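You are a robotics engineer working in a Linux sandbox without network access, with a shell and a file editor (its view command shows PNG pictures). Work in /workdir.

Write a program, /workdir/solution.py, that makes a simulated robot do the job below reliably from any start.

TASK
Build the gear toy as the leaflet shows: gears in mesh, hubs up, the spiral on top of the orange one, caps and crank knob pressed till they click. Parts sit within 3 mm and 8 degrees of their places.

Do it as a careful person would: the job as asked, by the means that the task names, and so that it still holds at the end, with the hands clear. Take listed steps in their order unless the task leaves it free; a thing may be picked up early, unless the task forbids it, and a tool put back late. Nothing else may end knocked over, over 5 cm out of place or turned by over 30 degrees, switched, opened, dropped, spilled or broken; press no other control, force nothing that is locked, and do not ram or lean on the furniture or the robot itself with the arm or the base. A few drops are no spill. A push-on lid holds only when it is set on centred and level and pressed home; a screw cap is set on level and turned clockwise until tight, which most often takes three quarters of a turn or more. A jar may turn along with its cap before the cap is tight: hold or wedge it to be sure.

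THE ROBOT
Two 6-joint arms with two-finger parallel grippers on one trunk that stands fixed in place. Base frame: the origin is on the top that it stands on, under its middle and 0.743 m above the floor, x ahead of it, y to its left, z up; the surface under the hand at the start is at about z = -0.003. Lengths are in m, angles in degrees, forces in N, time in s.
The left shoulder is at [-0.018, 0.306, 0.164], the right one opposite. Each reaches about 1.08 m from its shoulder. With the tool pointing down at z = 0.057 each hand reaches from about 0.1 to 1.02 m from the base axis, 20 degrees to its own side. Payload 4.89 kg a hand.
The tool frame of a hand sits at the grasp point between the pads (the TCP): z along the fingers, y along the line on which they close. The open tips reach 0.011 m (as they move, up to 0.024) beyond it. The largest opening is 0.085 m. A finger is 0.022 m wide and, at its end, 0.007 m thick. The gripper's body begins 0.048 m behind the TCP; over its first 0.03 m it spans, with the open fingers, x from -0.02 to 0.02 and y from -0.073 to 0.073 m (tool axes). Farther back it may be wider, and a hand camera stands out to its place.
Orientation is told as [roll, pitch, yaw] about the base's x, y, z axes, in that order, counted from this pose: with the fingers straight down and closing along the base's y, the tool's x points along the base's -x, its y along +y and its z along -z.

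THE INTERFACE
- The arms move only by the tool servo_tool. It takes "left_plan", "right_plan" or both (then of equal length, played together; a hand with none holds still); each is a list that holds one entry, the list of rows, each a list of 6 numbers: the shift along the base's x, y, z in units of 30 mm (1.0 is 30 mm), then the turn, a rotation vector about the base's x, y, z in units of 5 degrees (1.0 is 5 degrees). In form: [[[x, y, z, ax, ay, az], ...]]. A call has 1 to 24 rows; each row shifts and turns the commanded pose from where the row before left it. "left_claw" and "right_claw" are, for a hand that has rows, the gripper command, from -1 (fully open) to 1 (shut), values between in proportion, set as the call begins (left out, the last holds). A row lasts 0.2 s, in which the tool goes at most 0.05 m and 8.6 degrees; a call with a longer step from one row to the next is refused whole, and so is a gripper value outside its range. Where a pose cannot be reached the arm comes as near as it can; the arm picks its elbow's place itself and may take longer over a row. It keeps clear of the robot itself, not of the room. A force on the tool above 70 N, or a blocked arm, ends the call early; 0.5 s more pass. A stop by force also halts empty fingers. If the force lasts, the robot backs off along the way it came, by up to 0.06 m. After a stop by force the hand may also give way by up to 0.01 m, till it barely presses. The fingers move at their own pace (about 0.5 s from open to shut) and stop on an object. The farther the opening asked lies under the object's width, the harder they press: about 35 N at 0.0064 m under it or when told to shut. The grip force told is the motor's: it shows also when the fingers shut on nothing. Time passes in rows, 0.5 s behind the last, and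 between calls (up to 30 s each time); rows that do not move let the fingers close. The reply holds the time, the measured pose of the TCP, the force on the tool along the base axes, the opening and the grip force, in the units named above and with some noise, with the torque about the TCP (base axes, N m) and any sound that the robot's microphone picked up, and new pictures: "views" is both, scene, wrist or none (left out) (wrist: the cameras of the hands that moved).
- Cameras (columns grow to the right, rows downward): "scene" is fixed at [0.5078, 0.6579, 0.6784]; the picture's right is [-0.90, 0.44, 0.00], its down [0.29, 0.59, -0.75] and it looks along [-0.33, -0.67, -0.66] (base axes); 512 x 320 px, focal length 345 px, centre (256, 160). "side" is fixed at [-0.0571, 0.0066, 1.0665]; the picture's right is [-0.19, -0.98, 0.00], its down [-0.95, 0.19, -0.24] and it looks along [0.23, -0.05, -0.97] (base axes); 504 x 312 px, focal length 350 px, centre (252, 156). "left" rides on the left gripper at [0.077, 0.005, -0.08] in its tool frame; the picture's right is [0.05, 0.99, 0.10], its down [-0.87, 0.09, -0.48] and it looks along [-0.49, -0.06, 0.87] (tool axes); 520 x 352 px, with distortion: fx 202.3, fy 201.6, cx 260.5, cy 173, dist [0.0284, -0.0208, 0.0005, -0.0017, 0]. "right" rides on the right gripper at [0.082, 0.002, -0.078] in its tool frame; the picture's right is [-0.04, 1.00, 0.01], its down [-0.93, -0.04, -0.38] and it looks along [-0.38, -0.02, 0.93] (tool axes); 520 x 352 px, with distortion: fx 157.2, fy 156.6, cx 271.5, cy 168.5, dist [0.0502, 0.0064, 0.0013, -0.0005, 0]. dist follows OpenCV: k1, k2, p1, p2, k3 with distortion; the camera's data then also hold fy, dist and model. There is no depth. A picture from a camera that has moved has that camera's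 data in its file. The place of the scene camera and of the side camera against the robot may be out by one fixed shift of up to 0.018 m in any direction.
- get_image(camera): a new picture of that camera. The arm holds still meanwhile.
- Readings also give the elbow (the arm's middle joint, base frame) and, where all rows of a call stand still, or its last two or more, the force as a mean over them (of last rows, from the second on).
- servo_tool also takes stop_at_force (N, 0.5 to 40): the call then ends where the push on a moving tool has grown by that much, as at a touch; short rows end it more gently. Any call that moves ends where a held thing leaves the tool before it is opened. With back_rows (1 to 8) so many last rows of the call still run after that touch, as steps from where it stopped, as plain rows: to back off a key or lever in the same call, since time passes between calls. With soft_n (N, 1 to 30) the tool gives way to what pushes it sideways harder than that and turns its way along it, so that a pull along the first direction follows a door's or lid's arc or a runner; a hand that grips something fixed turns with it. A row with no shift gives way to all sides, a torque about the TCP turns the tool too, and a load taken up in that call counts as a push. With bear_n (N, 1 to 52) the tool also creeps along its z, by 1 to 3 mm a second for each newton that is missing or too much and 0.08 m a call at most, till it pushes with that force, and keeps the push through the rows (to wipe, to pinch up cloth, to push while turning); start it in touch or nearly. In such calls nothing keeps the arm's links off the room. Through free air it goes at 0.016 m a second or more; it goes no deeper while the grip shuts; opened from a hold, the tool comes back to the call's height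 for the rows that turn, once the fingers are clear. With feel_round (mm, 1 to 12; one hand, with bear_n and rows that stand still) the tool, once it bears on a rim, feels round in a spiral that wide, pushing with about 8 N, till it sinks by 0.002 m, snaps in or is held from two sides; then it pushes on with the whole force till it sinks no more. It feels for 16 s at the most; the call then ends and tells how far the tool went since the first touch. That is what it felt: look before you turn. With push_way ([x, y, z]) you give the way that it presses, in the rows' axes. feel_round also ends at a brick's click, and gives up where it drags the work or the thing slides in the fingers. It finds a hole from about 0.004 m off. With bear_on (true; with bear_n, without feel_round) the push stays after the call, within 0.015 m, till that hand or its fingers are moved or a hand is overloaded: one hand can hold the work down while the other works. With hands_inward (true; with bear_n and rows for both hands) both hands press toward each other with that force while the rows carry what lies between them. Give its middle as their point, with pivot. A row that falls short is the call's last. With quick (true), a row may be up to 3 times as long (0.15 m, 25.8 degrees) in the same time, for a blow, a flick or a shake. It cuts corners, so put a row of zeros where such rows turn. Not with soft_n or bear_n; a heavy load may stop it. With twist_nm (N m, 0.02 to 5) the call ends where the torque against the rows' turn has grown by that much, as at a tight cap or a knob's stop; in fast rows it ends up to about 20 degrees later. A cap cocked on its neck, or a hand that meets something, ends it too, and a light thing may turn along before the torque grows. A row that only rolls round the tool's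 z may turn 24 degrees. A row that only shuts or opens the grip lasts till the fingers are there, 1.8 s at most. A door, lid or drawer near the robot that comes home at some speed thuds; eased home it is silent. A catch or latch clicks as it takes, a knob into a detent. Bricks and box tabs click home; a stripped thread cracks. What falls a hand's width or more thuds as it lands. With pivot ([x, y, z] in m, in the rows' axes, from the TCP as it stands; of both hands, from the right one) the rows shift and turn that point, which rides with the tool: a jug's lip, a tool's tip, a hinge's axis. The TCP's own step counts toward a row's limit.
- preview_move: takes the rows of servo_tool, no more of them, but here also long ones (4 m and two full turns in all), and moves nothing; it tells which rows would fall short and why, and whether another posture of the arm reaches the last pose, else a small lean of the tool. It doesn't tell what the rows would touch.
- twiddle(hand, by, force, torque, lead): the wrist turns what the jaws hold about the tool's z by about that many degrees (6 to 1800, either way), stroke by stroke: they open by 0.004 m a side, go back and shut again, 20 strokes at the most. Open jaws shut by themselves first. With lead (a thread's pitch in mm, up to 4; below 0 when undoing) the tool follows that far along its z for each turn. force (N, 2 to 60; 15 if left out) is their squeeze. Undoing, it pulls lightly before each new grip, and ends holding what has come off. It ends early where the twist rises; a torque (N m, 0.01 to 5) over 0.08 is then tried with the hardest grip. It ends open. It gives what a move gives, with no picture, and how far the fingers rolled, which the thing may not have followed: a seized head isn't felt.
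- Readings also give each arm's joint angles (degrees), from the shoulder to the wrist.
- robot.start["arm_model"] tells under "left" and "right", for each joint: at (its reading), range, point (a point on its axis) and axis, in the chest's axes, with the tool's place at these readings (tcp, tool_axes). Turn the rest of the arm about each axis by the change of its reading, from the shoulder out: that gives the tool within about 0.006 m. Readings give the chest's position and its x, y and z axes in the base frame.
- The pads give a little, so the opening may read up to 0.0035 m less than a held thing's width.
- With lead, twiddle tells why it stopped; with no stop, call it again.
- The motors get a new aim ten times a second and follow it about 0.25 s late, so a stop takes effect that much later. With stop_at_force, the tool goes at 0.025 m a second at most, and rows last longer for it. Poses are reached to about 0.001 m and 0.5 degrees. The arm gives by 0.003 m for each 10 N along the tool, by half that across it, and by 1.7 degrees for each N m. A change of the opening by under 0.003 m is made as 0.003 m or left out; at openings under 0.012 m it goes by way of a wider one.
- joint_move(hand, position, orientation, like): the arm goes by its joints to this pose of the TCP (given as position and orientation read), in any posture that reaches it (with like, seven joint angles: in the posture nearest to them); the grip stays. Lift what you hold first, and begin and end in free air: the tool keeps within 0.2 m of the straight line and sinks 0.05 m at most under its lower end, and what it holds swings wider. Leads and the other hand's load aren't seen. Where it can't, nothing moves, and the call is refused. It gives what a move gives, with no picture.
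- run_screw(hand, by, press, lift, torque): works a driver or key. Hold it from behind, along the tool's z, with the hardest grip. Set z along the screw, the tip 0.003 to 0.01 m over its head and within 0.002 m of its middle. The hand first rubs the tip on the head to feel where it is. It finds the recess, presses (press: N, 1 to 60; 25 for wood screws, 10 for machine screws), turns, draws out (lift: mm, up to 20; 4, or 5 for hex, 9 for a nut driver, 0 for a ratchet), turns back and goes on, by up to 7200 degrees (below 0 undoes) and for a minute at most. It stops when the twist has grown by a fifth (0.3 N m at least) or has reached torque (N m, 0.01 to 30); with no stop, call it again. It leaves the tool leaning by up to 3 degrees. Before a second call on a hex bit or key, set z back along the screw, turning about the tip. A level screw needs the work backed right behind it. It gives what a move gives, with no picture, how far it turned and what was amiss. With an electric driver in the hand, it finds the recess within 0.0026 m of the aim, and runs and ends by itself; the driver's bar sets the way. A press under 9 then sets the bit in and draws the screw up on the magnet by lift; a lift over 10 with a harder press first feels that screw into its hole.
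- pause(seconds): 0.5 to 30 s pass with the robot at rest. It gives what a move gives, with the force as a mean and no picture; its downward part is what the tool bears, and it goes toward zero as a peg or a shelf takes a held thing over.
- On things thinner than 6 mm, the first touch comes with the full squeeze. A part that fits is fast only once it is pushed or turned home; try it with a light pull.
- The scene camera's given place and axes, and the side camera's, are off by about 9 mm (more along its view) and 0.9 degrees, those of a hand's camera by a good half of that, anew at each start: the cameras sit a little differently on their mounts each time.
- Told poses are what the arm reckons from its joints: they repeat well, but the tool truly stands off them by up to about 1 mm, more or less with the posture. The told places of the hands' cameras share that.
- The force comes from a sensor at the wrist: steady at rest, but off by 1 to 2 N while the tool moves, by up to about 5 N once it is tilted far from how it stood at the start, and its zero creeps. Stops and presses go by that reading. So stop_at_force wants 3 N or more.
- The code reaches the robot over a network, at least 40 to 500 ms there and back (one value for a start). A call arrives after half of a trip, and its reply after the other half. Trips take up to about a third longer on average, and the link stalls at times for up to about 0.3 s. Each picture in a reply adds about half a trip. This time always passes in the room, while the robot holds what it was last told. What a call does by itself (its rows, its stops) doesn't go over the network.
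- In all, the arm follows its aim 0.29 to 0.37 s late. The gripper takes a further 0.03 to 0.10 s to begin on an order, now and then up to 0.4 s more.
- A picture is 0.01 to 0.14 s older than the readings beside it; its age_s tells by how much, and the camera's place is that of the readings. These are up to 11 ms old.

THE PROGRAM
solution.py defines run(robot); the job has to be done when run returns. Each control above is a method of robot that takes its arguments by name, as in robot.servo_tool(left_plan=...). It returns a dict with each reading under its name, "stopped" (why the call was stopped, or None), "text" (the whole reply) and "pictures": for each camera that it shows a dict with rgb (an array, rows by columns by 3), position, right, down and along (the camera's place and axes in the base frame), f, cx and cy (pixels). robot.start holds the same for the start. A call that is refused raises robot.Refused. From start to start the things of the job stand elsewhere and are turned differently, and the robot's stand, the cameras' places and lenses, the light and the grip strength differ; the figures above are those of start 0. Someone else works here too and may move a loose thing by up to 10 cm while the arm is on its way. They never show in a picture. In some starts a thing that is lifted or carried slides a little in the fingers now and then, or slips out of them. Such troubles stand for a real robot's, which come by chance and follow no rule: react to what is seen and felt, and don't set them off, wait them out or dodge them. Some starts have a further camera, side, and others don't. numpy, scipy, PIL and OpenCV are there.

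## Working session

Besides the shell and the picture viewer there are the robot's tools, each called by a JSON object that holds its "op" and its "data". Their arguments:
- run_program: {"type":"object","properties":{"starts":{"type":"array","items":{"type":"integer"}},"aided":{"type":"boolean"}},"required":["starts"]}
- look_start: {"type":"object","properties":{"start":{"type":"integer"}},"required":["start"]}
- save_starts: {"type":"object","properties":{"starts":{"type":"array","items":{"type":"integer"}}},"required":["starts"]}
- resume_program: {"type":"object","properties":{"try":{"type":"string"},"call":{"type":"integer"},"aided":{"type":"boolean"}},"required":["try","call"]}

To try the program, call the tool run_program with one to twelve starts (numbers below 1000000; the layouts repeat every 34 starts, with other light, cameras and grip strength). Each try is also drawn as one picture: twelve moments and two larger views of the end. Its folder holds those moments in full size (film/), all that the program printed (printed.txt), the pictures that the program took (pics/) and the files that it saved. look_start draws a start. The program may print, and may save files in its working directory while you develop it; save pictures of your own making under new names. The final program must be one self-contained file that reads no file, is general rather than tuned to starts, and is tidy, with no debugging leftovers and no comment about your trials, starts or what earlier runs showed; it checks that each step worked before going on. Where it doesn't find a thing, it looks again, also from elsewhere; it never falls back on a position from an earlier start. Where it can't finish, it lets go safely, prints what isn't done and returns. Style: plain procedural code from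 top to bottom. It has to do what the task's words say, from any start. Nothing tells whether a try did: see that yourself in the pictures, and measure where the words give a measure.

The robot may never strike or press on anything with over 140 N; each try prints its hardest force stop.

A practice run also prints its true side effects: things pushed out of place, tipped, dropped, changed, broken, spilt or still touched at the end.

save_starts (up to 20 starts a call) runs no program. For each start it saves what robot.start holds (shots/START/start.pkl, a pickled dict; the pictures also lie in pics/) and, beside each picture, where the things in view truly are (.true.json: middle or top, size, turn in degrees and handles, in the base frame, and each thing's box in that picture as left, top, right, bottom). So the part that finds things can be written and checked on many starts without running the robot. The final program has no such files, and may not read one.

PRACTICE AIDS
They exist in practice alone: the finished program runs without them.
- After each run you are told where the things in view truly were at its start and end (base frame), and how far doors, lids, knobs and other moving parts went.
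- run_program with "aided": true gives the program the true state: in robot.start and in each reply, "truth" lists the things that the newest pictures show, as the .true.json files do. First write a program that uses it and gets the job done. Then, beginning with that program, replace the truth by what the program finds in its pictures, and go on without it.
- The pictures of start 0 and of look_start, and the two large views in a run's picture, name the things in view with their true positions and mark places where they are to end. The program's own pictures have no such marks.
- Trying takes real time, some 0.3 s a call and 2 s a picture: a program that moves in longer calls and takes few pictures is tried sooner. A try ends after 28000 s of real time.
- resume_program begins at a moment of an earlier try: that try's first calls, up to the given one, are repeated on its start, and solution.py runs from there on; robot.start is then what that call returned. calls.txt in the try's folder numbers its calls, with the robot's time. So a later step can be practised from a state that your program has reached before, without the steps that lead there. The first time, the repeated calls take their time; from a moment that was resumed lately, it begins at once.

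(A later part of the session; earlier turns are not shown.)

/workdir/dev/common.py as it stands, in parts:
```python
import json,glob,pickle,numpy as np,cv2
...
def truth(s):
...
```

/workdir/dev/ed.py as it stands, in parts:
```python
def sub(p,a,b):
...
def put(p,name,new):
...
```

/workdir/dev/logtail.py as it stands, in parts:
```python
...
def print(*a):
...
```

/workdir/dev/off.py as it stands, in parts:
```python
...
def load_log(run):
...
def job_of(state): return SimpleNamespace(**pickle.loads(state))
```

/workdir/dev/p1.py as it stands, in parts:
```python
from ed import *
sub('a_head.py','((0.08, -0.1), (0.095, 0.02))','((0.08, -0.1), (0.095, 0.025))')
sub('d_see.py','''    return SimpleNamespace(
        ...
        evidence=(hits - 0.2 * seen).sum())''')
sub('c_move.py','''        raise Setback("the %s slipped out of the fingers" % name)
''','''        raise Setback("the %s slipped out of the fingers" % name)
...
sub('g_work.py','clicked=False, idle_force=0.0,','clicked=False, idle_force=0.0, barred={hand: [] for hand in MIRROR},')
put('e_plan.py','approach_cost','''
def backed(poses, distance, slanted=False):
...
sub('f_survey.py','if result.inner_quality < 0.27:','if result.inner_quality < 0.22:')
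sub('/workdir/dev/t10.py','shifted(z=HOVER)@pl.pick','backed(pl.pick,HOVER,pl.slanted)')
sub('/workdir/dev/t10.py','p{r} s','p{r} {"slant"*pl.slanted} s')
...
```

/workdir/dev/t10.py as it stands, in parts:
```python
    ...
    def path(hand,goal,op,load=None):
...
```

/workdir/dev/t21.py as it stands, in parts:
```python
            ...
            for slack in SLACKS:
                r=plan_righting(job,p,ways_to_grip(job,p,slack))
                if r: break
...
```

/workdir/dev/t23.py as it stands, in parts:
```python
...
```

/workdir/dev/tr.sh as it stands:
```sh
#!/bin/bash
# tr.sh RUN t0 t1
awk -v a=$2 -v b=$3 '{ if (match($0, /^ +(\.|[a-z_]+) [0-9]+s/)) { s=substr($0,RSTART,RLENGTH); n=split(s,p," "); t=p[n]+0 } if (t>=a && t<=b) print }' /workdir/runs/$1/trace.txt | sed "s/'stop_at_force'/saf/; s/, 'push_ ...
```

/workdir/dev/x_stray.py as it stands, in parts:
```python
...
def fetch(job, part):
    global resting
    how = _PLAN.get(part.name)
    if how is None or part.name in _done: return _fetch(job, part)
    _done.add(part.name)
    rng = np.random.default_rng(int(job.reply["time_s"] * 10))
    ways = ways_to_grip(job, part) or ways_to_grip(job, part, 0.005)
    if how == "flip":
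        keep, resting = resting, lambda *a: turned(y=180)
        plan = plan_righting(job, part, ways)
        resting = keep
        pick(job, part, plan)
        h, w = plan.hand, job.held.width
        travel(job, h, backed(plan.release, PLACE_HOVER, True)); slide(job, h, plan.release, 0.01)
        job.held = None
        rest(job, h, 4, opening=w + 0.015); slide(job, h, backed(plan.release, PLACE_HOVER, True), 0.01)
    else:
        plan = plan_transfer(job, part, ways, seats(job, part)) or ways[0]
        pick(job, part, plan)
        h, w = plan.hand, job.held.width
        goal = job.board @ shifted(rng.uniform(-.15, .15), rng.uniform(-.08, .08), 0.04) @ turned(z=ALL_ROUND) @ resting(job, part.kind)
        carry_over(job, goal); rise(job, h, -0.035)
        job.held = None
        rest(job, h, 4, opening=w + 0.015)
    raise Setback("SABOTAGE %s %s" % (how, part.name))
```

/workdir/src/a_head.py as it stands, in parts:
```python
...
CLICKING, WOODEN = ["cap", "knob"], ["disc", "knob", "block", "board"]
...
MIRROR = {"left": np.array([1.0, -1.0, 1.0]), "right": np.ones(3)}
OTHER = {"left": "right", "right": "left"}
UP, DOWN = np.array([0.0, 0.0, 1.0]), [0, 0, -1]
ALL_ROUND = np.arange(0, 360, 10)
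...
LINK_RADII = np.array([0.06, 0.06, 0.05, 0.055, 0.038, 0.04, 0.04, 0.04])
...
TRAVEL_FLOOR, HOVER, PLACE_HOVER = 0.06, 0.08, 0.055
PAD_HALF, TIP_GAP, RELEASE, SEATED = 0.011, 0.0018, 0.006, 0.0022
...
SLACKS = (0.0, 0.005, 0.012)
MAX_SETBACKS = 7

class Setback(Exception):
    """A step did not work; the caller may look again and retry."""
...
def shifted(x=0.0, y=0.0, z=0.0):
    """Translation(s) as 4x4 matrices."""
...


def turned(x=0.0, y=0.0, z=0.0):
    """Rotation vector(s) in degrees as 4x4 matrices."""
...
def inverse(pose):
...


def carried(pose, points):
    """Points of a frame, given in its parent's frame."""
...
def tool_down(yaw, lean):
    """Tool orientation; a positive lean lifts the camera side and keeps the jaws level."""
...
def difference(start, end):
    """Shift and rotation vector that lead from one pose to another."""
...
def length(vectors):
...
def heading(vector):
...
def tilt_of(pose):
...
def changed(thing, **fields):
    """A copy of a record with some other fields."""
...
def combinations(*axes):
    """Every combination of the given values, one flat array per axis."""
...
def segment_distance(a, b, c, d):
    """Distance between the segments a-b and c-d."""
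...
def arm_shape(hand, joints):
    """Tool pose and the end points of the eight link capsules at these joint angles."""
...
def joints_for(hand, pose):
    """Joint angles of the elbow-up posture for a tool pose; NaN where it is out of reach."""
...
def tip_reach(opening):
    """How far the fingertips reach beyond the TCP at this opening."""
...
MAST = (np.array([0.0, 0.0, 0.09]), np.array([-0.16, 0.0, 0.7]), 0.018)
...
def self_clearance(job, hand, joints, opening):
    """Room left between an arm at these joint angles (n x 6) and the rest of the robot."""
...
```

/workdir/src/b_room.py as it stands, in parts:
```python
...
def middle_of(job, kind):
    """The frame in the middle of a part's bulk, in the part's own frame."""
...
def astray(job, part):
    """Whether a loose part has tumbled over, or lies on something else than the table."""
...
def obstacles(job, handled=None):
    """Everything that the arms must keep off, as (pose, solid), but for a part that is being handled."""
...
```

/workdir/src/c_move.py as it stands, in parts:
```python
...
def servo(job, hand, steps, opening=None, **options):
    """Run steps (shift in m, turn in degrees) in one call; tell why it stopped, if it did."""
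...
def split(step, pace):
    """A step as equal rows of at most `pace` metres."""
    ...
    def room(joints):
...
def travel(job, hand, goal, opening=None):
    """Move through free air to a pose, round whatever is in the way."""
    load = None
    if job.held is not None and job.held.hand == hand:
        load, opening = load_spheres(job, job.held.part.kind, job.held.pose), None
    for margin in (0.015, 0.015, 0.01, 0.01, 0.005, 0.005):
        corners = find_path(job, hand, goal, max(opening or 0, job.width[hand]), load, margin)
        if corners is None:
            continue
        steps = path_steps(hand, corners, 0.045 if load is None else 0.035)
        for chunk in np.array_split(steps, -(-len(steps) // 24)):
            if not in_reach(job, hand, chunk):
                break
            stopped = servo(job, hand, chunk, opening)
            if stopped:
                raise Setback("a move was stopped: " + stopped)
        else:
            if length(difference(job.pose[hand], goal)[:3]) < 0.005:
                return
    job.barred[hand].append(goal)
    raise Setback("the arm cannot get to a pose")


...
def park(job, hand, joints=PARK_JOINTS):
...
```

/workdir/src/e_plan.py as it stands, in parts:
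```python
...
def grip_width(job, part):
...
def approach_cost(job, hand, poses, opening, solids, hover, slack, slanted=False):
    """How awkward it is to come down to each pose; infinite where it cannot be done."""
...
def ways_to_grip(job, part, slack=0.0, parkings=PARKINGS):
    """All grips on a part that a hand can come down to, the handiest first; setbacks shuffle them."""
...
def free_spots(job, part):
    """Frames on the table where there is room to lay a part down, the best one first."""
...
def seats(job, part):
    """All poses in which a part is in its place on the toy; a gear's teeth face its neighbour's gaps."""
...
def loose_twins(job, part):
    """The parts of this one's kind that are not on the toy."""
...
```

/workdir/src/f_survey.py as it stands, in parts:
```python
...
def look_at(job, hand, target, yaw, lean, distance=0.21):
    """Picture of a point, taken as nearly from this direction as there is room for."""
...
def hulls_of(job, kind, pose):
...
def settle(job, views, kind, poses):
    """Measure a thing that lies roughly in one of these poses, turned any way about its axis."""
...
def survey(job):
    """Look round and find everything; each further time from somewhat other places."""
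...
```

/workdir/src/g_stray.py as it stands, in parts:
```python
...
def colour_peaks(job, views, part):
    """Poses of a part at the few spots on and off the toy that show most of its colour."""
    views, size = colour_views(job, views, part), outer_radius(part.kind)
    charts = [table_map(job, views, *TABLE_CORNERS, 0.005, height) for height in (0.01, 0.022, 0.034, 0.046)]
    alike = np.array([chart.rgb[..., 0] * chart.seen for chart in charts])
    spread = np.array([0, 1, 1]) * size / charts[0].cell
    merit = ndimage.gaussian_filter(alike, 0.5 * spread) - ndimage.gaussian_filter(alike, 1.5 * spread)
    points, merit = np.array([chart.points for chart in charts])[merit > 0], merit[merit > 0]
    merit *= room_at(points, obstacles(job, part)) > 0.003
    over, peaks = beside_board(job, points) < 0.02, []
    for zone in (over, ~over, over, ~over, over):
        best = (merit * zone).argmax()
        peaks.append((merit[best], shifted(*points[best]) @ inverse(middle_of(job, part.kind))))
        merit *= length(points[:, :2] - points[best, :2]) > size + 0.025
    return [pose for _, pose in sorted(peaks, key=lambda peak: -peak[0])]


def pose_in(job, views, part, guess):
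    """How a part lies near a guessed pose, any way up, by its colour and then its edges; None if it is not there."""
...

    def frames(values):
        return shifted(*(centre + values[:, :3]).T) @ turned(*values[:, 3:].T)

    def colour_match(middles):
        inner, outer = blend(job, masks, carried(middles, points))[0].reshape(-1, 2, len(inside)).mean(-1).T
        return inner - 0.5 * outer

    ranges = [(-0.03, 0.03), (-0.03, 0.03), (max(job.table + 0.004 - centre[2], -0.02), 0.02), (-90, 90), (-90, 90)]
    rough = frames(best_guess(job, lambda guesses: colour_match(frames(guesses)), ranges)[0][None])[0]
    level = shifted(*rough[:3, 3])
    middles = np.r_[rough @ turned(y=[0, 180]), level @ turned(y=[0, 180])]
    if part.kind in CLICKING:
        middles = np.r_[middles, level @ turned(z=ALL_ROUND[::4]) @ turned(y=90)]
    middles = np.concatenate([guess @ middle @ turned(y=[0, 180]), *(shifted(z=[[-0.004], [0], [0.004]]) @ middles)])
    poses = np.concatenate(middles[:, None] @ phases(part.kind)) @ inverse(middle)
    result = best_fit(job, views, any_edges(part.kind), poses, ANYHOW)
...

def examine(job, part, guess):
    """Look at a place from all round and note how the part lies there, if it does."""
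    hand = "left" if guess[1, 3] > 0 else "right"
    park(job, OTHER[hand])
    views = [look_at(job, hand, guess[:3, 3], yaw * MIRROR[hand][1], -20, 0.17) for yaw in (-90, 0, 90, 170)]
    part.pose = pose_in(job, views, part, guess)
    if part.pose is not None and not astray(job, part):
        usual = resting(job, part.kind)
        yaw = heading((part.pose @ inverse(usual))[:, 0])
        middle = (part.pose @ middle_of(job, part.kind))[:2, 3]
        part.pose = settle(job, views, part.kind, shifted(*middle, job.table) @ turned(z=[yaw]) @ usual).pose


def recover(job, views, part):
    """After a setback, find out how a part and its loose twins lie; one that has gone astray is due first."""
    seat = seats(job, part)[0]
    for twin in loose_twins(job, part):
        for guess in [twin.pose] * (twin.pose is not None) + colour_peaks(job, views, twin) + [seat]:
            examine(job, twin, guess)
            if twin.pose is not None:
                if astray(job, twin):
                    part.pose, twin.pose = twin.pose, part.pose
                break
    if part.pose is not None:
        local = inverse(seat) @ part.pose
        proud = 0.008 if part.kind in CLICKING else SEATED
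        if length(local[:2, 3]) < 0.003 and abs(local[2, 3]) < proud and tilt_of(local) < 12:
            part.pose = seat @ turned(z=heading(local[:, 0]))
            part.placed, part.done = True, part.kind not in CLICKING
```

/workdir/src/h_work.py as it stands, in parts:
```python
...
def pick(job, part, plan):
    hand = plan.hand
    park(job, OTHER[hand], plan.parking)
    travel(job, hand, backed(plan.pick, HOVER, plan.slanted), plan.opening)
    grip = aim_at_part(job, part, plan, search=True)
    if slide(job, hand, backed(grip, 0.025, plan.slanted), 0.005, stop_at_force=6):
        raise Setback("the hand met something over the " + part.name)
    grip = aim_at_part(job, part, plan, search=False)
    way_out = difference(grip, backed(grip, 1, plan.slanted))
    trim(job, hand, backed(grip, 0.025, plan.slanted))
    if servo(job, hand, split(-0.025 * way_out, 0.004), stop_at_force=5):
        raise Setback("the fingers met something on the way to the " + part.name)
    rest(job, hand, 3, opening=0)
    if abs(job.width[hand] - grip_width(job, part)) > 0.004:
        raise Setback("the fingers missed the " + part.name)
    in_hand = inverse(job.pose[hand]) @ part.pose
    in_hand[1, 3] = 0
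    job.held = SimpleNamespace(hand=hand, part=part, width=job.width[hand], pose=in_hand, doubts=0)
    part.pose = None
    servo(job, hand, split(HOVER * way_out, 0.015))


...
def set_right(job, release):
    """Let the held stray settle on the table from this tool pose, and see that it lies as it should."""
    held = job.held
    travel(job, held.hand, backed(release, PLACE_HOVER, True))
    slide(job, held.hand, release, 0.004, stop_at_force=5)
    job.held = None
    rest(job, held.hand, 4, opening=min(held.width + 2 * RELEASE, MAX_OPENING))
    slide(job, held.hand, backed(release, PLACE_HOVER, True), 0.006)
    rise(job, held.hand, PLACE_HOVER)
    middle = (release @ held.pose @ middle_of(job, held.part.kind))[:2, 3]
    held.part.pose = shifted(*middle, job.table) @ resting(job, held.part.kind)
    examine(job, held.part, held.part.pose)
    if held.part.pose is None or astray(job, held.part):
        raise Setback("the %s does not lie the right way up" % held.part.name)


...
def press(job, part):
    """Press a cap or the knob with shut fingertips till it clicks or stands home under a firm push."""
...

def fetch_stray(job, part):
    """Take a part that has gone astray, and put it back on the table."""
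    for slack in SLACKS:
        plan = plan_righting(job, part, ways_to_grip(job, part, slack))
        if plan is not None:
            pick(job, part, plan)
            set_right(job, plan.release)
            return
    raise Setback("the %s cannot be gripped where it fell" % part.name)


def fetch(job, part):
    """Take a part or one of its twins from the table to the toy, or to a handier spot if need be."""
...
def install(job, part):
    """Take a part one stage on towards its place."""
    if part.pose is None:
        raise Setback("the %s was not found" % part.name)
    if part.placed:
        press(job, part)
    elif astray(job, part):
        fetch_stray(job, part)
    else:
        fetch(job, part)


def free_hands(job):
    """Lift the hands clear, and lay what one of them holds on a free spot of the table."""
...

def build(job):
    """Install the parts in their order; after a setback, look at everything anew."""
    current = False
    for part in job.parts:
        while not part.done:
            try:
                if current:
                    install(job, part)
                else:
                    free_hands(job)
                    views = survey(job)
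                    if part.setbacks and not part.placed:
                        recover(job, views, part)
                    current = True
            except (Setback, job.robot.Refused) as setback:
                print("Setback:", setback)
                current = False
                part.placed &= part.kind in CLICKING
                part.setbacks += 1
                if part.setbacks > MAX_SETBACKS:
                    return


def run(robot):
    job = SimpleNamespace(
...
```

```bash
cd /workdir; for r in 028_start22 028_start38 028_start41; do grep "pose_in\|Setback\|plan_right" runs/$r/trace.txt | cut -c1-175 | sed 's/(cpu [0-9.]*)//' | head -24; echo; done; grep -B3 -m1 "blocked" runs/028_start41/trace.txt | cut -c1-200
```

```text
Setback: the blue slipped out of the fingers
  pose_in 335s  ('v52', 'blue', [378.6, -244.3, -2.8], 'q0.63 c0.93', [379.3, -244.8, -2.8, 17.2, 0.1], 'err [ 0.3 -0.8 -1. ] tilt 0 true 0')
  plan_righting 462s  ('disc', ('right', (-60, -40), False, (0, 80), [249.3, -300.0, 53.9, -0.0, 120.0]))
Setback: SABOTAGE flip disc
  pose_in 616s  ('v92', 'disc', [291.1, -299.7, -2.6], 'q0.72 c0.96', [291.6, -300.0, 4.9, -80.5, 179.2], 'err [-0.4 -0.  -1.3] tilt 179 true 180')
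  plan_righting 616s  ('disc', ('right', (-250, -39), False, (0, 80), [306.7, -300.0, 49.7, -180.0, 60.0]))
  pose_in 679s  ('v96', 'disc', [303.5, -300.0, -2.5], 'q0.14 c0.47', [329.7, -291.3, 5.3, 9.9, 91.5], False)
Setback: the disc does not lie the right way up
  pose_in 803s  ('v116', 'disc', [353.5, -289.2, -2.7], 'q0.80 c0.95', [354.2, -289.6, -2.3, 61.3, 0.2], 'err [ 0.2 -0.6  0. ] tilt 0 true 0')
  plan_righting 969s  ('cap of orange', ('left', (-110, -40), False, (30, 80), [275.4, 285.8, 53.5, 30.0, 120.0]))
Setback: SABOTAGE flip cap of orange
  pose_in 1108s  ('v162', 'cap of orange', [294.4, 292.4, -2.2], 'q0.73 c0.70', [293.3, 292.0, 11.1, -59.0, 178.7], 'err [ 0.4 -0.2 -0.9] tilt 179 true 180')
  pose_in 1137s  ('v166', 'cap of green', [381.0, 260.0, -2.4], 'q0.76 c0.84', [380.4, 261.2, -2.1, 0.0, 0.8], 'err [-0.7  0.1 -0.1] tilt 1 true 0')
  plan_righting 1137s  ('cap of orange', ('left', (-60, 69), False, (30, -50), [310.9, 231.3, 31.6, 30.0, 60.0]))
  pose_in 1193s  ('v170', 'cap of orange', [316.3, 234.5, -2.5], 'q0.69 c0.65', [300.7, 250.6, 7.1, 33.2, 89.6], 'err [-0.5  0.4 -0.9] tilt 90 true 90')
Setback: the cap of orange does not lie the right way up
  pose_in 1301s  ('v190', 'cap of orange', [381.3, 259.6, -2.7], 'q0.77 c0.85', [380.3, 261.2, -2.0, -1.8, 0.9], 'err [-0.8  0.2 -0. ] tilt 1 true 0')
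  pose_in 1331s  ('v194', 'cap of green', [307.0, 254.5, -2.3], 'q0.68 c0.65', [300.6, 250.6, 6.7, 33.5, 88.6], 'err [-0.6  0.5 -1.1] tilt 89 true 90')
  plan_righting 1331s  ('cap of orange', ('left', (34, 49), False, (60, -40), [308.0, 313.8, 5.1, 55.7, 0.0]))
  pose_in 1386s  ('v198', 'cap of orange', [307.8, 313.5, -2.5], 'q0.83 c0.85', [302.0, 312.0, -2.0, -1.0, 0.9], 'err [-0.1  0.   0. ] tilt 1 true 0')
Setback: the cap of orange slipped out of the fingers
  pose_in 1512s  ('v220', 'cap of orange', [380.9, 259.9, -2.4], 'q0.78 c0.84', [380.3, 261.4, -2.0, -2.8, 1.2], 'err [-0.7  0.2  0. ] tilt 1 true 0')
  pose_in 1546s  ('v224', 'cap of green', [161.6, 296.3, -2.2], 'q0.68 c0.61', [158.0, 298.0, 6.9, -40.0, 88.9], 'err [ 0.4  0.5 -1. ] tilt 89 true 90')
  plan_righting 1546s  ('cap of orange', ('left', (-40, 59), False, (90, -30), [300.0, 313.6, 1.1, 91.5, 0.0]))

Setback: the blue slipped out of the fingers
  pose_in 355s  ('v52', 'blue', [478.4, -232.8, -8.5], 'q0.53 c0.95', [478.7, -234.0, -9.4, -1.3, 0.1], 'err [-0.3 -1.   0.3] tilt 0 true 0')
  plan_righting 498s  ('disc', ('right', (-110, -40), False, (60, 80), [237.1, -322.3, 47.4, 60.0, 120.0]))
Setback: SABOTAGE flip disc
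  pose_in 652s  ('v92', 'disc', [247.8, -295.7, -8.9], 'q0.64 c0.95', [247.5, -295.7, -1.5, 35.1, 179.0], 'err [  9.5  23.3 -50.7] tilt 179 true 119')
  plan_righting 652s  ('disc', ('right', (50, 69), False, (-60, -50), [257.7, -313.3, 29.5, -60.0, 60.0]))
  pose_in 719s  ('v96', 'disc', [259.8, -316.9, -9.0], 'q0.68 c0.96', [251.1, -302.0, -9.4, 132.4, 0.4], 'err [ 0.1 -0.  -0.2] tilt 0 true 0')
  plan_righting 886s  ('cap of orange', ('right', (10, -40), False, (-30, 80), [300.4, -160.8, 47.0, -30.0, 120.0]))
Setback: SABOTAGE flip cap of orange
  pose_in 1038s  ('v142', 'cap of orange', [301.4, 314.4, -9.0], 'q0.71 c0.91', [301.5, 314.5, -8.7, 3.3, 0.6], 'err [-0.5  0.5  0.3] tilt 1 true 0')
  pose_in 1068s  ('v146', 'cap of green', [312.6, -164.6, -8.7], 'q0.67 c0.74', [311.8, -163.7, 3.9, -74.0, 178.9], 'err [-0.2 -0.9 -1.1] tilt 179 true 180')
  plan_righting 1068s  ('cap of orange', ('right', (-50, 69), False, (-30, -50), [261.0, -206.3, 25.1, -30.0, 60.0]))
  pose_in 1128s  ('v150', 'cap of orange', [266.3, -209.4, -9.0], 'q0.20 c0.22', [228.9, -198.6, 7.7, -22.9, 87.7], False)
Setback: the cap of orange does not lie the right way up
  pose_in 1250s  ('v170', 'cap of orange', [301.1, 314.7, -8.8], 'q0.70 c0.91', [301.3, 314.1, -8.8, 4.9, 1.7], 'err [-0.6  0.3  0.2] tilt 2 true 0')
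  pose_in 1280s  ('v174', 'cap of green', [224.0, -198.3, -8.7], 'q0.63 c0.70', [223.7, -197.2, 4.0, -32.6, 179.0], 'err [-0.2 -0.3 -0.9] tilt 179 true 180')
  plan_righting 1280s  ('cap of orange', ('right', (10, 69), False, (-30, -50), [261.0, -206.3, 25.1, -30.0, 60.0]))
Setback: the fingers met something on the way to the cap of orange
  pose_in 1415s  ('v194', 'cap of orange', [223.8, -198.9, -8.7], 'q0.61 c0.70', [223.7, -197.3, 3.9, -50.0, 178.0], 'err [-0.2 -0.5 -1.1] tilt 178 true 180')
  pose_in 1445s  ('v198', 'cap of green', [301.3, 314.7, -9.1], 'q0.72 c0.91', [301.4, 314.2, -8.5, 4.2, 1.3], 'err [-0.6  0.4  0.5] tilt 1 true 0')
  plan_righting 1445s  ('cap of orange', ('right', (-10, 68), False, (-30, -50), [261.0, -206.3, 25.1, -30.0, 60.0]))
  pose_in 1508s  ('v202', 'cap of orange', [266.5, -209.5, -9.0], 'q0.54 c0.68', [301.5, -239.6, -0.8, 149.5, 84.4], 'err [-0.5 -1.1 -0.1] tilt 84 true 85')
Setback: the cap of orange does not lie the right way up
  pose_in 1630s  ('v222', 'cap of orange', [301.0, 315.0, -8.8], 'q0.71 c0.91', [301.5, 314.2, -8.6, -0.1, 1.3], 'err [-0.6  0.3  0.4] tilt 1 true 0')

Setback: SABOTAGE toy blue
  pose_in 392s  ('v52', 'blue', [321.8, -168.9, -6.9], 'q0.60 c0.94', [320.6, -166.6, 1.8, 1.8, 13.5], 'err [-0.3  0.2  0.1] tilt 13 true 13')
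  plan_righting 392s  ('blue', ('left', (-270, -3), False, (0, 10), [397.9, 350.0, -1.1, -88.2, 0.0]))
  pose_in 470s  ('v56', 'blue', [397.7, 350.0, -7.3], 'q0.63 c0.92', [397.7, 349.5, -7.8, 1.9, 0.1], 'err [-0.3  0.5 -0.2] tilt 0 true 0')
  plan_righting 632s  ('disc', ('right', (-60, -40), False, (0, 80), [299.1, -300.0, 49.1, 0.0, 120.0]))
Setback: SABOTAGE flip disc
  pose_in 811s  ('v96', 'disc', [350.4, -298.2, -7.6], 'q0.70 c0.96', [350.3, -298.1, 0.0, 146.5, 178.6], 'err [ 0.2 -0.1 -1.2] tilt 179 true 180')
  plan_righting 811s  ('disc', ('right', (-230, 69), False, (-30, -50), [338.5, -232.8, 31.2, -30.0, 60.0]))
Setback: a move was stopped: stopped in row 15 (right hand): the arm was blocked (arm near the robot's body); the commanded pose is now the measured one
  pose_in 965s  ('v116', 'disc', [350.3, -298.6, -7.2], 'q0.69 c0.96', [350.3, -298.3, 0.2, 175.1, 179.1], 'err [ 0.2 -0.2 -1. ] tilt 179 true 180')
  plan_righting 965s  ('disc', ('right', (-230, 69), False, (-30, -50), [338.5, -232.8, 31.2, -30.0, 60.0]))
Setback: a move was stopped: stopped in row 15 (right hand): the arm was blocked (arm near the robot's body); the commanded pose is now the measured one
  pose_in 1118s  ('v136', 'disc', [350.3, -297.1, -7.8], 'q0.65 c0.96', [350.2, -298.1, 0.1, 171.3, 179.1], 'err [ 0.2 -0.1 -1.1] tilt 179 true 180')
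  plan_righting 1118s  ('disc', ('right', (-230, 69), False, (-30, -50), [338.5, -232.8, 31.2, -30.0, 60.0]))
Setback: a move was stopped: stopped in row 14 (right hand): the arm was blocked (arm near the robot's body); the commanded pose is now the measured one
  pose_in 1266s  ('v156', 'disc', [350.5, -298.3, -7.6], 'q0.67 c0.96', [350.3, -298.1, 0.0, 178.3, 179.1], 'err [ 0.2 -0.1 -1.2] tilt 179 true 180')
  plan_righting 1266s  ('disc', ('right', (-230, 69), False, (-30, -50), [338.5, -232.8, 31.2, -30.0, 60.0]))
Setback: a move was stopped: stopped in row 15 (right hand): the arm was blocked (arm near the robot's body); the commanded pose is now the measured one

  find_parts 774s (cpu 5.0) [('disc', (0.29, [350.4, -298.2])), ('of red', (2.62, [283.7, 316.3])), ('yellow', (2.4, [191.5, 199.2])), ('f blue', (2.36, [113.7, -121.2])), ('orange', (2.33, [156.8, 36
  pose_in 811s (cpu 7.9) ('v96', 'disc', [350.4, -298.2, -7.6], 'q0.70 c0.96', [350.3, -298.1, 0.0, 146.5, 178.6], 'err [ 0.2 -0.1 -1.2] tilt 179 true 180')
  plan_righting 811s (cpu 4.4) ('disc', ('right', (-230, 69), False, (-30, -50), [338.5, -232.8, 31.2, -30.0, 60.0]))
    . 830s r  [ 377.5 -284.7   99.2] F [1.0, -0.7, -0.7] w 0.0574 stops so far: 1 / stopped in row 15 (right hand): the arm was blocked (arm near the robot's body); the commanded pose is now the measu
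```

```bash
cd /workdir; W=200 dev/tr.sh 028_start38 1281 1302; W=200 dev/tr.sh 028_start38 1446 1480; cd dev; python - <<'E'
from off import *
V,F=load_log('028_start41');job=job_of(V[99].state)
P=shifted(.3775,-.2847,.0992)@tool_down(130,np.array([60,65,69]));q=joints_for('right',P);print(q,self_clearance(job,'right',q,.0574))
_,a,b=arm_shape('right',q);print(segment_distance(a,b,*MAST[:2])-LINK_RADII-.0205-.018);print(a[-1],b[-1])
E
grep -n "83[01]\.\|82[0-9]\." ../runs/028_start41/calls.txt | cut -c1-200 | head -5
```

```text
 . 1298s r {saf: 6} [ 237.1 -194.6 35.5] F [0.2, -1.1, 4.3] w 0.0307 
 . 1300s r {saf: 5} [ 237.3 -194.6 11.3] F [-0.1, -1.1, 3.7] w 0.0307 row 7: touch
Setback: the fingers met something on the way to the cap of orange
 fit#649 measure_toy v193 [ 0.48 -0.72 -0.31 0. 0. 0.01] q0.59 in0.50 
 fit#650 measure_toy v193 [ 0.01 -0.03 -0.02 0. 0. 0.03] q0.59 in0.51 
 . 1466s r {saf: 6} [ 237.8 -199.4 35.8] F [0.3, -2.2, 3.5] w 0.0307 
 . 1469s r {saf: 5} [ 238. -199.3 10.8] F [0.7, -1.7, 3.6] w 0.0307 
 . 1471s r [ 238. -199.3 10.8] F [0.7, -1.5, 4.0] w 0.0195 
[[ 35.6266  12.9656 148.2218 168.7115 149.7123 -98.6964]
 [ 37.3546  16.9822 148.1317 170.7666 154.8694 -96.2391]
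 [ 38.5153  20.1955 147.9791 172.0359 158.95   -94.1365]] [0.0168 0.0103 0.0021]
[[0.3258 0.1933 0.2054 0.207  0.3084 0.1889 0.1805 0.2038]
 [0.3258 0.1963 0.2002 0.2026 0.2994 0.1794 0.1715 0.1899]
 [0.3258 0.1984 0.1956 0.1995 0.2929 0.1727 0.165  0.1798]]
[[ 0.06   -0.42    0.064 ]
 [ 0.0363 -0.3903  0.164 ]
 [-0.0259 -0.312   0.164 ]
 [ 0.158  -0.3075  0.5629]
 [ 0.172  -0.3219  0.5531]
 [ 0.2458 -0.2888  0.1792]
 [ 0.1464 -0.18    0.1785]
 [ 0.2203 -0.0973  0.1931]] [[ 0.06   -0.42    0.184 ]
 [-0.0384 -0.2964  0.164 ]
 [ 0.0821 -0.226   0.5394]
 [ 0.0833 -0.2136  0.5629]
 [ 0.233  -0.2734  0.1811]
 [ 0.1586 -0.1792  0.1792]
 [ 0.2401 -0.1054  0.1866]
 [ 0.2683 -0.1545  0.1644]]
378:378 826.6 s preview_move
379:379 830.4 s servo_tool
```

```bash
cd /workdir/dev; cat > /tmp/e6.py <<'E'
import sys; sys.path.insert(0,'/workdir/dev')
from ed import *
G='g_stray.py';W='h_work.py'
sub('c_move.py','''            if stopped:
                raise Setback("a move was stopped: " + stopped)''','''            if stopped:
                job.barred[hand].append(goal)
                raise Setback("a move was stopped: " + stopped)''')
put(G,'examine','''
def examine(job, part, guess):
    """Look at a place from all round and note how the part lies there; tell whether it does."""
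    hand = "left" if guess[1, 3] > 0 else "right"
    park(job, OTHER[hand])
    views = [look_at(job, hand, guess[:3, 3], yaw * MIRROR[hand][1], -20, 0.17) for yaw in (-90, 0, 90, 170)]
    part.pose = pose_in(job, views, part, guess)
    if part.pose is None:
        return False
    if astray(job, part):
        lowest = np.concatenate(hulls_of(job, part.kind, part.pose))[:, 2].min()
        part.pose = shifted(z=max(job.table - lowest, 0)) @ part.pose
    else:
        yaw = heading(part.pose[:, 2 if part.kind == "knob" else 0])
        middle = (part.pose @ middle_of(job, part.kind))[:2, 3]
        level = shifted(*middle, job.table) @ turned(z=yaw) @ resting(job, part.kind)
        part.pose = settle(job, views, part.kind, level[None]).pose
    return True
''')
put(G,'recover','''
def recover(job, views, part):
    """After a setback, find out how a part and its loose twins lie; one that has gone astray is due first."""
    seat = seats(job, part)[0]
    for twin in loose_twins(job, part):
        guesses = [twin.pose] * (twin.pose is not None) + colour_peaks(job, views, twin) + [seat]
        if any(examine(job, twin, guess) for guess in guesses) and astray(job, twin):
            part.pose, twin.pose = twin.pose, part.pose
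    if part.pose is not None:
        local = inverse(seat) @ part.pose
        proud = 0.008 if part.kind in CLICKING else SEATED
        if length(local[:2, 3]) < 0.003 and abs(local[2, 3]) < proud and tilt_of(local) < 12:
            part.pose = seat @ turned(z=heading(local[:, 0]))
            part.placed, part.done = True, part.kind not in CLICKING
''')
sub(G,"return [pose for _, pose in sorted(peaks, key=lambda peak: -peak[0])]","return [pose for height, pose in sorted(peaks, key=lambda peak: -peak[0]) if height > 0.01]")
sub(G,"(-0.03, 0.03), (-0.03, 0.03)","(-0.045, 0.045), (-0.045, 0.045)")
sub(W,'''    examine(job, held.part, held.part.pose)
    if held.part.pose is None or astray(job, held.part):
        raise Setback("the %s does not lie the right way up" % held.part.name)
''','''    if not examine(job, held.part, held.part.pose):
        raise Setback("the %s has rolled away" % held.part.name)
''')
sub(W,"and see that it lies as it should","and see how it has come to lie")
sub(W,'''    if servo(job, hand, split(-0.025 * way_out, 0.004), stop_at_force=5):
''','''    touched = servo(job, hand, split(-0.025 * way_out, 0.004), stop_at_force=5)
    if touched and length(difference(job.pose[hand], grip)[:3]) > 0.0015:
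''')
put(W,'build','''
def build(job):
    """Install the parts in their order; after a setback, look at everything anew."""
    current = False
    for part in job.parts:
        for _ in range(MAX_STAGES):
            try:
                if not current:
                    free_hands(job)
                    views = survey(job)
                    if part.setbacks and not part.placed:
                        recover(job, views, part)
                current = True
                install(job, part)
            except (Setback, job.robot.Refused) as setback:
                print("Setback:", setback)
                current = False
                part.placed &= part.kind in CLICKING
                part.setbacks += 1
            if part.done:
                break
        else:
            return
''')
sub(W,'''    if part.placed:
        press(job, part)
    elif astray(job, part):
        fetch_stray(job, part)
    else:
        fetch(job, part)
''','''    if part.done:
        return
    if part.placed:
        press(job, part)
    elif astray(job, part):
        fetch_stray(job, part)
    else:
        fetch(job, part)
''')
sub('a_head.py','MAX_SETBACKS = 7','MAX_STAGES = 12')
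put('e_plan.py','plan_righting','''
def plan_righting(job, part, ways, wanted):
    """A grip on a stray part and a release just over a free spot, from which it settles at a wanted tilt.

    Where the hand cannot turn it that far, the part is only moved to where there is more room.
    """
    best, limit = None, np.inf
    yaw, lean, height = combinations(ALL_ROUND[::3], np.arange(-90, 91, 10), np.arange(0.015, 0.065, 0.007))
    tools = np.concatenate([spot @ shifted(z=height) @ tool_down(yaw, lean) for spot in free_spots(job, part)[:3]])
    body = np.concatenate(hulls_of(job, part.kind, part.pose))[::2]
    tips = np.outer([PAD_HALF, -PAD_HALF], [1, 0, 0]) + tip_reach(grip_width(job, part)) * UP
    for hand in {way.hand for way in ways}:
        own = [way for way in ways if way.hand == hand]
        costs = approach_cost(own[0].scene, hand, tools, own[0].opening, obstacles(job, part), PLACE_HOVER, 0, True)
        releases, costs = tools[np.argsort(costs)[:2000]], np.sort(costs)[:2000]
        for way in (way for way in own if way.parking is own[0].parking):
            fall = (releases[:, 2, :3] @ np.r_[tips, carried(inverse(way.pick), body)].T).min(1)
            fall += releases[:, 2, 3] - job.table
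            tilt = tilt_of(releases @ (inverse(way.pick) @ part.pose))
            askew = np.where(np.abs(tilt - wanted) < 63, np.abs(tilt - wanted), 200 + np.abs(tilt - tilt_of(part.pose)))
            totals = way.cost + costs + np.where(fall > 0.001, 250 * fall, np.inf) + (askew / 18) ** 2
            if totals.min() < limit:
                best, limit = changed(way, release=releases[totals.argmin()]), totals.min()
    return best
''')
put(W,'fetch_stray','''
def fetch_stray(job, part):
    """Put a part that has gone astray back on the table; a cap that is upside down goes on its side first."""
    wanted = 90 if part.kind == "knob" or (part.kind == "cap" and tilt_of(part.pose) > 125) else 0
    for slack in SLACKS:
        plan = plan_righting(job, part, ways_to_grip(job, part, slack), wanted)
        if plan is not None:
            pick(job, part, plan)
            set_right(job, plan.release)
            return
    raise Setback("the %s cannot be gripped where it fell" % part.name)
''')
sub('/workdir/dev/x_stray.py','''        keep, resting = resting, lambda *a: turned(y=180)
        plan = plan_righting(job, part, ways)
        resting = keep
''','''        plan = plan_righting(job, part, ways, 180)
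''')
E
python /tmp/e6.py; sed -i 's/ways_to_grip(job,p,slack))/ways_to_grip(job,p,slack),90*(p.kind=="cap" and p.axle>0))/' t21.py; python t21.py "(0,6,12)" & python t23.py 028_start38 | cut -c13- > o1.txt; wait; cat o1.txt
```

```text
0 34 yel r70>-50 t60 f14 | ora l70>-50 t60 f17 | gre l70>-50 t60 f11 | dis r-40>80 t60 f30 | cap l-25>50 t15 f11 | cap r30>-40 t110 f2 | cap l50>-30 t100 f2
6 44 yel l70>-50 t60 f14 | ora r40>40 t180 f6 | gre l0>0 t180 f5 | dis r0>0 t180 f5 | cap l-30>40 t20 f7 | cap l50>-30 t100 f2 | cap l60>-20 t100 f1
12 37 yel r70>-50 t60 f14 | ora l70>-50 t60 f17 | gre r70>-50 t60 f26 | dis r40>40 t180 f3 | cap l40>-30 t20 f3 | cap l60>-20 t100 f1 | cap r60>-20 t100 f1
52 blue OK   q0.53 c0.95 tilt 0 z 9 ('true', 0, 'err', array([-0.3, -1. ,  0.3]), 'guess off 9')
92 disc OK   q0.64 c0.95 tilt 179 z 3 None
96 disc OK   q0.68 c0.96 tilt 0 z 4 ('true', 0, 'err', array([ 0.1, -0. , -0.2]), 'guess off 18')
142 cap OK   q0.70 c0.91 tilt 1 z 7 ('true', 0, 'err', array([-0.5,  0.5,  0.3]), 'guess off 7')
146 cap OK   q0.67 c0.74 tilt 179 z 6 ('true', 180, 'err', array([-0.2, -0.9, -1.1]), 'guess off 7')
150 cap OK   q0.63 c0.73 tilt 178 z 6 ('true', 180, 'err', array([-0.4, -0.2, -0.9]), 'guess off 45')
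170 cap OK   q0.71 c0.91 tilt 2 z 7 ('true', 0, 'err', array([-0.6,  0.3,  0.2]), 'guess off 7')
174 cap OK   q0.63 c0.70 tilt 179 z 6 ('true', 180, 'err', array([-0.2, -0.3, -0.9]), 'guess off 7')
194 cap OK   q0.60 c0.70 tilt 178 z 6 ('true', 180, 'err', array([-0.2, -0.5, -1.1]), 'guess off 7')
198 cap OK   q0.72 c0.91 tilt 1 z 7 ('true', 0, 'err', array([-0.6,  0.4,  0.5]), 'guess off 7')
202 cap OK   q0.54 c0.68 tilt 84 z 9 ('true', 85, 'err', array([-0.5, -1.1, -0.1]), 'guess off 40')
222 cap OK   q0.71 c0.91 tilt 2 z 7 ('true', 0, 'err', array([-0.6,  0.3,  0.4]), 'guess off 7')
226 cap OK   q0.57 c0.62 tilt 85 z 9 ('true', 85, 'err', array([-0.8, -0.6,  0. ]), 'guess off 9')
230 cap OK   q0.75 c0.83 tilt 2 z 7 ('true', 0, 'err', array([-0.2,  0.9,  0.3]), 'guess off 7')
258 cap OK   q0.49 c0.71 tilt 1 z 35 ('true', 0, 'err', array([ 0.2, -0.5,  0. ]), 'guess off 8')
262 cap OK   q0.69 c0.78 tilt 2 z 7 ('true', 0, 'err', array([ 0.1,  0.1, -0.2]), 'guess off 9')
```

```bash
cd /workdir; cat build.sh; wc -l src/*.py; cat src/e_plan.py
```

```text
#!/bin/bash
cd /workdir
if [ "$1" = final ]; then cat src/*.py > solution.py; else cat src/*.py dev/logtail.py $2 > solution.py; fi
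python -m py_compile solution.py && wc -l solution.py
  301 src/a_head.py
  125 src/b_room.py
  185 src/c_move.py
  438 src/d_see.py
  171 src/e_plan.py
  228 src/f_survey.py
  103 src/g_stray.py
  340 src/h_work.py
 1891 total


# ---------------------------------------------------------------- choosing a grip

def gripped_tier(job, part):
    """The cylinder by which a part is taken: the top one, or the widest if it has tumbled."""
    return tiers(job, part.kind)[-1] if tilt_of(part.pose) < 50 else widest_tier(job, part.kind)


def grip_width(job, part):
    return 2 * gripped_tier(job, part)[0]


def grip_poses(job, part):
    """Tool poses that grip a part where it is, with the fingertips just above what it stands on."""
    radius, bottom, top = gripped_tier(job, part)
    tilt = tilt_of(part.pose)
    if 50 < tilt < 125:
        foot = part.pose @ turned(z=heading(-part.pose[2])) @ shifted(min(radius, 0.01), 0, 0.7 * top) @ turned(y=-90)
        yaw, lean = combinations([0, 180], np.arange(-50, 71, 5))
        corner = PAD_HALF * np.maximum(1 - np.abs(lean) / 20, 0)
    else:
        foot = part.pose @ (shifted(z=bottom) if tilt < 90 else shifted(z=top) @ turned(y=180))
        foot = foot @ turned(z=-heading(foot[:, 0]))
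        yaw, lean = combinations(ALL_ROUND, np.arange(-40, 51 if tilt < 90 else 71, 10))
        corner = PAD_HALF * (1 - np.abs(lean) / 48)
    return (foot @ turned(z=yaw) @ shifted(np.sign(lean) * corner, 0, TIP_GAP) @ tool_down(0, lean)
            @ shifted(np.sign(lean) * PAD_HALF, 0, -tip_reach(2 * radius)))


def backed(poses, distance, slanted=False):
    """Tool poses drawn back by a distance: straight up, or along the fingers."""
    return poses @ shifted(z=-distance) if slanted else shifted(z=distance) @ poses


def approach_cost(job, hand, poses, opening, solids, hover, slack, slanted=False):
    """How awkward it is to come down to each pose; infinite where it cannot be done."""
    room = np.full(len(poses), 1.0)
    for distance, floor in ((0, -0.02), (hover / 2, -0.02), (hover, 0.02)):
        alive = room > 0
        room[alive] = np.minimum(room[alive], slack + clearance(
            job, hand, backed(poses[alive], distance, slanted), opening, solids, floor=floor))
    lean = 180 - tilt_of(poses)
    cost = (lean / np.where(poses[:, 2, 0] < 0, 20, 30) + (lean / 65) ** 4 + 0.006 / (np.maximum(room, 0) + 0.002)
            + np.abs(joints_for(hand, poses)[:, 5]) / 600 + length(poses[:, :3, 3] - SHOULDER * MIRROR[hand]))
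    return np.where((room > 0) & (opening <= MAX_OPENING), cost + 4 * failures_near(job, hand, poses), np.inf)


def ways_to_grip(job, part, slack=0.0, parkings=PARKINGS):
    """All grips on a part that a hand can come down to, the handiest first; setbacks shuffle them."""
    picks, ways = grip_poses(job, part), []
    for rank, parking in enumerate(parkings):
        for hand in MIRROR:
            scene = changed(job, pose={OTHER[hand]: arm_shape(OTHER[hand], parking)[0]})
            left = picks
            for penalty, (spare, slanted) in enumerate(((0.011, False), (RELEASE, False), (RELEASE, True))):
                opening = grip_width(job, part) + spare
                costs = approach_cost(scene, hand, left, opening, obstacles(job, part), HOVER, slack, slanted)
                costs += penalty + 2 * rank + 0.4 * part.setbacks * job.random.random(len(costs))
                ways += [SimpleNamespace(cost=cost, hand=hand, parking=parking, scene=scene, opening=opening,
                                         slanted=slanted, pick=pose) for cost, pose in zip(costs, left) if np.isfinite(cost)]
                left = left[np.isinf(costs)]
    return sorted(ways, key=lambda way: way.cost)


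def plan_transfer(job, part, ways, goals, slack=0.0):
    """The handiest of these grips by which a part can be set down in one of these poses, if any."""
    best, limit, tried = None, np.inf, set()
    solids, opening = obstacles(job, part), grip_width(job, part) + RELEASE
    for way in ways:
        in_part = inverse(part.pose) @ way.pick
        slant = (way.hand, *way.parking, *in_part[2].round(3))
        if way.cost + 0.6 + (180 - tilt_of(goals[0] @ in_part)) / 30 >= limit or slant in tried:
            continue
        if len(goals) >= len(ALL_ROUND):
            tried.add(slant)
        total = way.cost + approach_cost(way.scene, way.hand, goals @ in_part, opening, solids, PLACE_HOVER,
                                         min(slack, 0.002)).min()
        if total < limit:
            best, limit = changed(way, cost=total, goals=goals), total
    return best


def free_spots(job, part):
    """Frames on the table where there is room to lay a part down, the best one first."""
    x, y = combinations(np.arange(0.15, 0.46, 0.025), np.arange(-0.45, 0.46, 0.025))
    points = np.c_[x, y, np.full(len(x), job.table + 0.005)]
    solids = obstacles(job, part) + [(np.eye(4), plate) for plate in BASE_PLATES]
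    room = room_at(points, solids) - length(footprint(part.kind)[0]).max()
    merit = np.minimum(room, 0.06) - 0.15 * np.hypot(x - 0.32, 0.5 * (np.abs(y) - 0.2))
    spots = []
    for k in np.argsort(-merit):
        if room[k] > 0.012 and all(length(points[k] - spot[:3, 3]) > 0.07 for spot in spots):
            spots.append(shifted(x[k], y[k], job.table))
    return spots[:8]


def plan_detour(job, part, ways):
    """A way to lay a part elsewhere on the table, so that it can be taken to its seat from there."""
    for spot in free_spots(job, part) if ways else []:
        best, limit = None, np.inf
        for pose in spot @ turned(z=ALL_ROUND[::3]) @ resting(job, part.kind):
            moved = changed(part, pose=pose)
            onward = plan_transfer(job, moved, ways_to_grip(job, moved, parkings=PARKINGS[:1]), seats(job, part))
            if onward is not None and onward.cost < limit:
                plan = plan_transfer(job, part, ways, pose[None])
                if plan is not None:
                    best, limit = plan, onward.cost
        if best is not None:
            return best
    return None


def plan_righting(job, part, ways, wanted):
    """A grip on a stray part and a release just over a free spot, from which it settles at a wanted tilt.

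    Where the hand cannot turn it that far, the part is only moved to where there is more room.
    """
    best, limit = None, np.inf
    yaw, lean, height = combinations(ALL_ROUND[::3], np.arange(-90, 91, 10), np.arange(0.015, 0.065, 0.007))
    tools = np.concatenate([spot @ shifted(z=height) @ tool_down(yaw, lean) for spot in free_spots(job, part)[:3]])
    body = np.concatenate(hulls_of(job, part.kind, part.pose))[::2]
    tips = np.outer([PAD_HALF, -PAD_HALF], [1, 0, 0]) + tip_reach(grip_width(job, part)) * UP
    for hand in {way.hand for way in ways}:
        own = [way for way in ways if way.hand == hand]
        costs = approach_cost(own[0].scene, hand, tools, own[0].opening, obstacles(job, part), PLACE_HOVER, 0, True)
        releases, costs = tools[np.argsort(costs)[:2000]], np.sort(costs)[:2000]
        for way in (way for way in own if way.parking is own[0].parking):
            fall = (releases[:, 2, :3] @ np.r_[tips, carried(inverse(way.pick), body)].T).min(1)
            fall += releases[:, 2, 3] - job.table
            tilt = tilt_of(releases @ (inverse(way.pick) @ part.pose))
            askew = np.where(np.abs(tilt - wanted) < 63, np.abs(tilt - wanted), 200 + np.abs(tilt - tilt_of(part.pose)))
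            totals = way.cost + costs + np.where(fall > 0.001, 250 * fall, np.inf) + (askew / 18) ** 2
            if totals.min() < limit:
                best, limit = changed(way, release=releases[totals.argmin()]), totals.min()
    return best


def seats(job, part):
    """All poses in which a part is in its place on the toy; a gear's teeth face its neighbour's gaps."""
    if part.kind == "knob":
        return named(job, "red").pose @ shifted(CRANK_ARM * job.scale, 0, PLATE_TOP * job.scale) @ turned(z=ALL_ROUND)
    axle = job.board @ shifted(*AXLES[part.axle] * job.scale)
    if part.kind == "cap":
        height = HUB_TOP + CAP_LIFT + DISC_TOP * (GEARS[part.axle] == "orange")
        return axle @ shifted(z=height * job.scale) @ turned(z=ALL_ROUND)
    if part.kind == "disc":
        return axle @ shifted(z=HUB_TOP * job.scale) @ turned(z=[0, 180])
    if part.axle == 0:
        return axle[None]
    neighbour = named(job, GEARS[part.axle - 1])
    line = heading(AXLES[part.axle] - AXLES[part.axle - 1])
    teeth_past = (line - heading((inverse(job.board) @ neighbour.pose)[:, 0])) / 360 * TEETH[neighbour.kind]
    return axle @ turned(z=line + 180 + (teeth_past + 0.5 + np.arange(TEETH[part.kind])) * 360 / TEETH[part.kind])


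def named(job, name):
    return next(part for part in job.parts if part.name == name)


def loose_twins(job, part):
    """The parts of this one's kind that are not on the toy."""
    return [other for other in job.parts if other.kind == part.kind and not other.placed]


def parts_list():
    """The parts in the leaflet's order, each with the axle that it belongs to."""
    rows = [(kind, kind, k) for k, kind in enumerate(GEARS)] + [("disc", "disc", GEARS.index("orange"))]
    rows += [("cap of " + kind, "cap", k) for k, kind in enumerate(GEARS)] + [("knob", "knob", None)]
    return [SimpleNamespace(name=name, kind=kind, axle=axle, pose=None, placed=False, done=False, setbacks=0)
            for name, kind, axle in rows]
```

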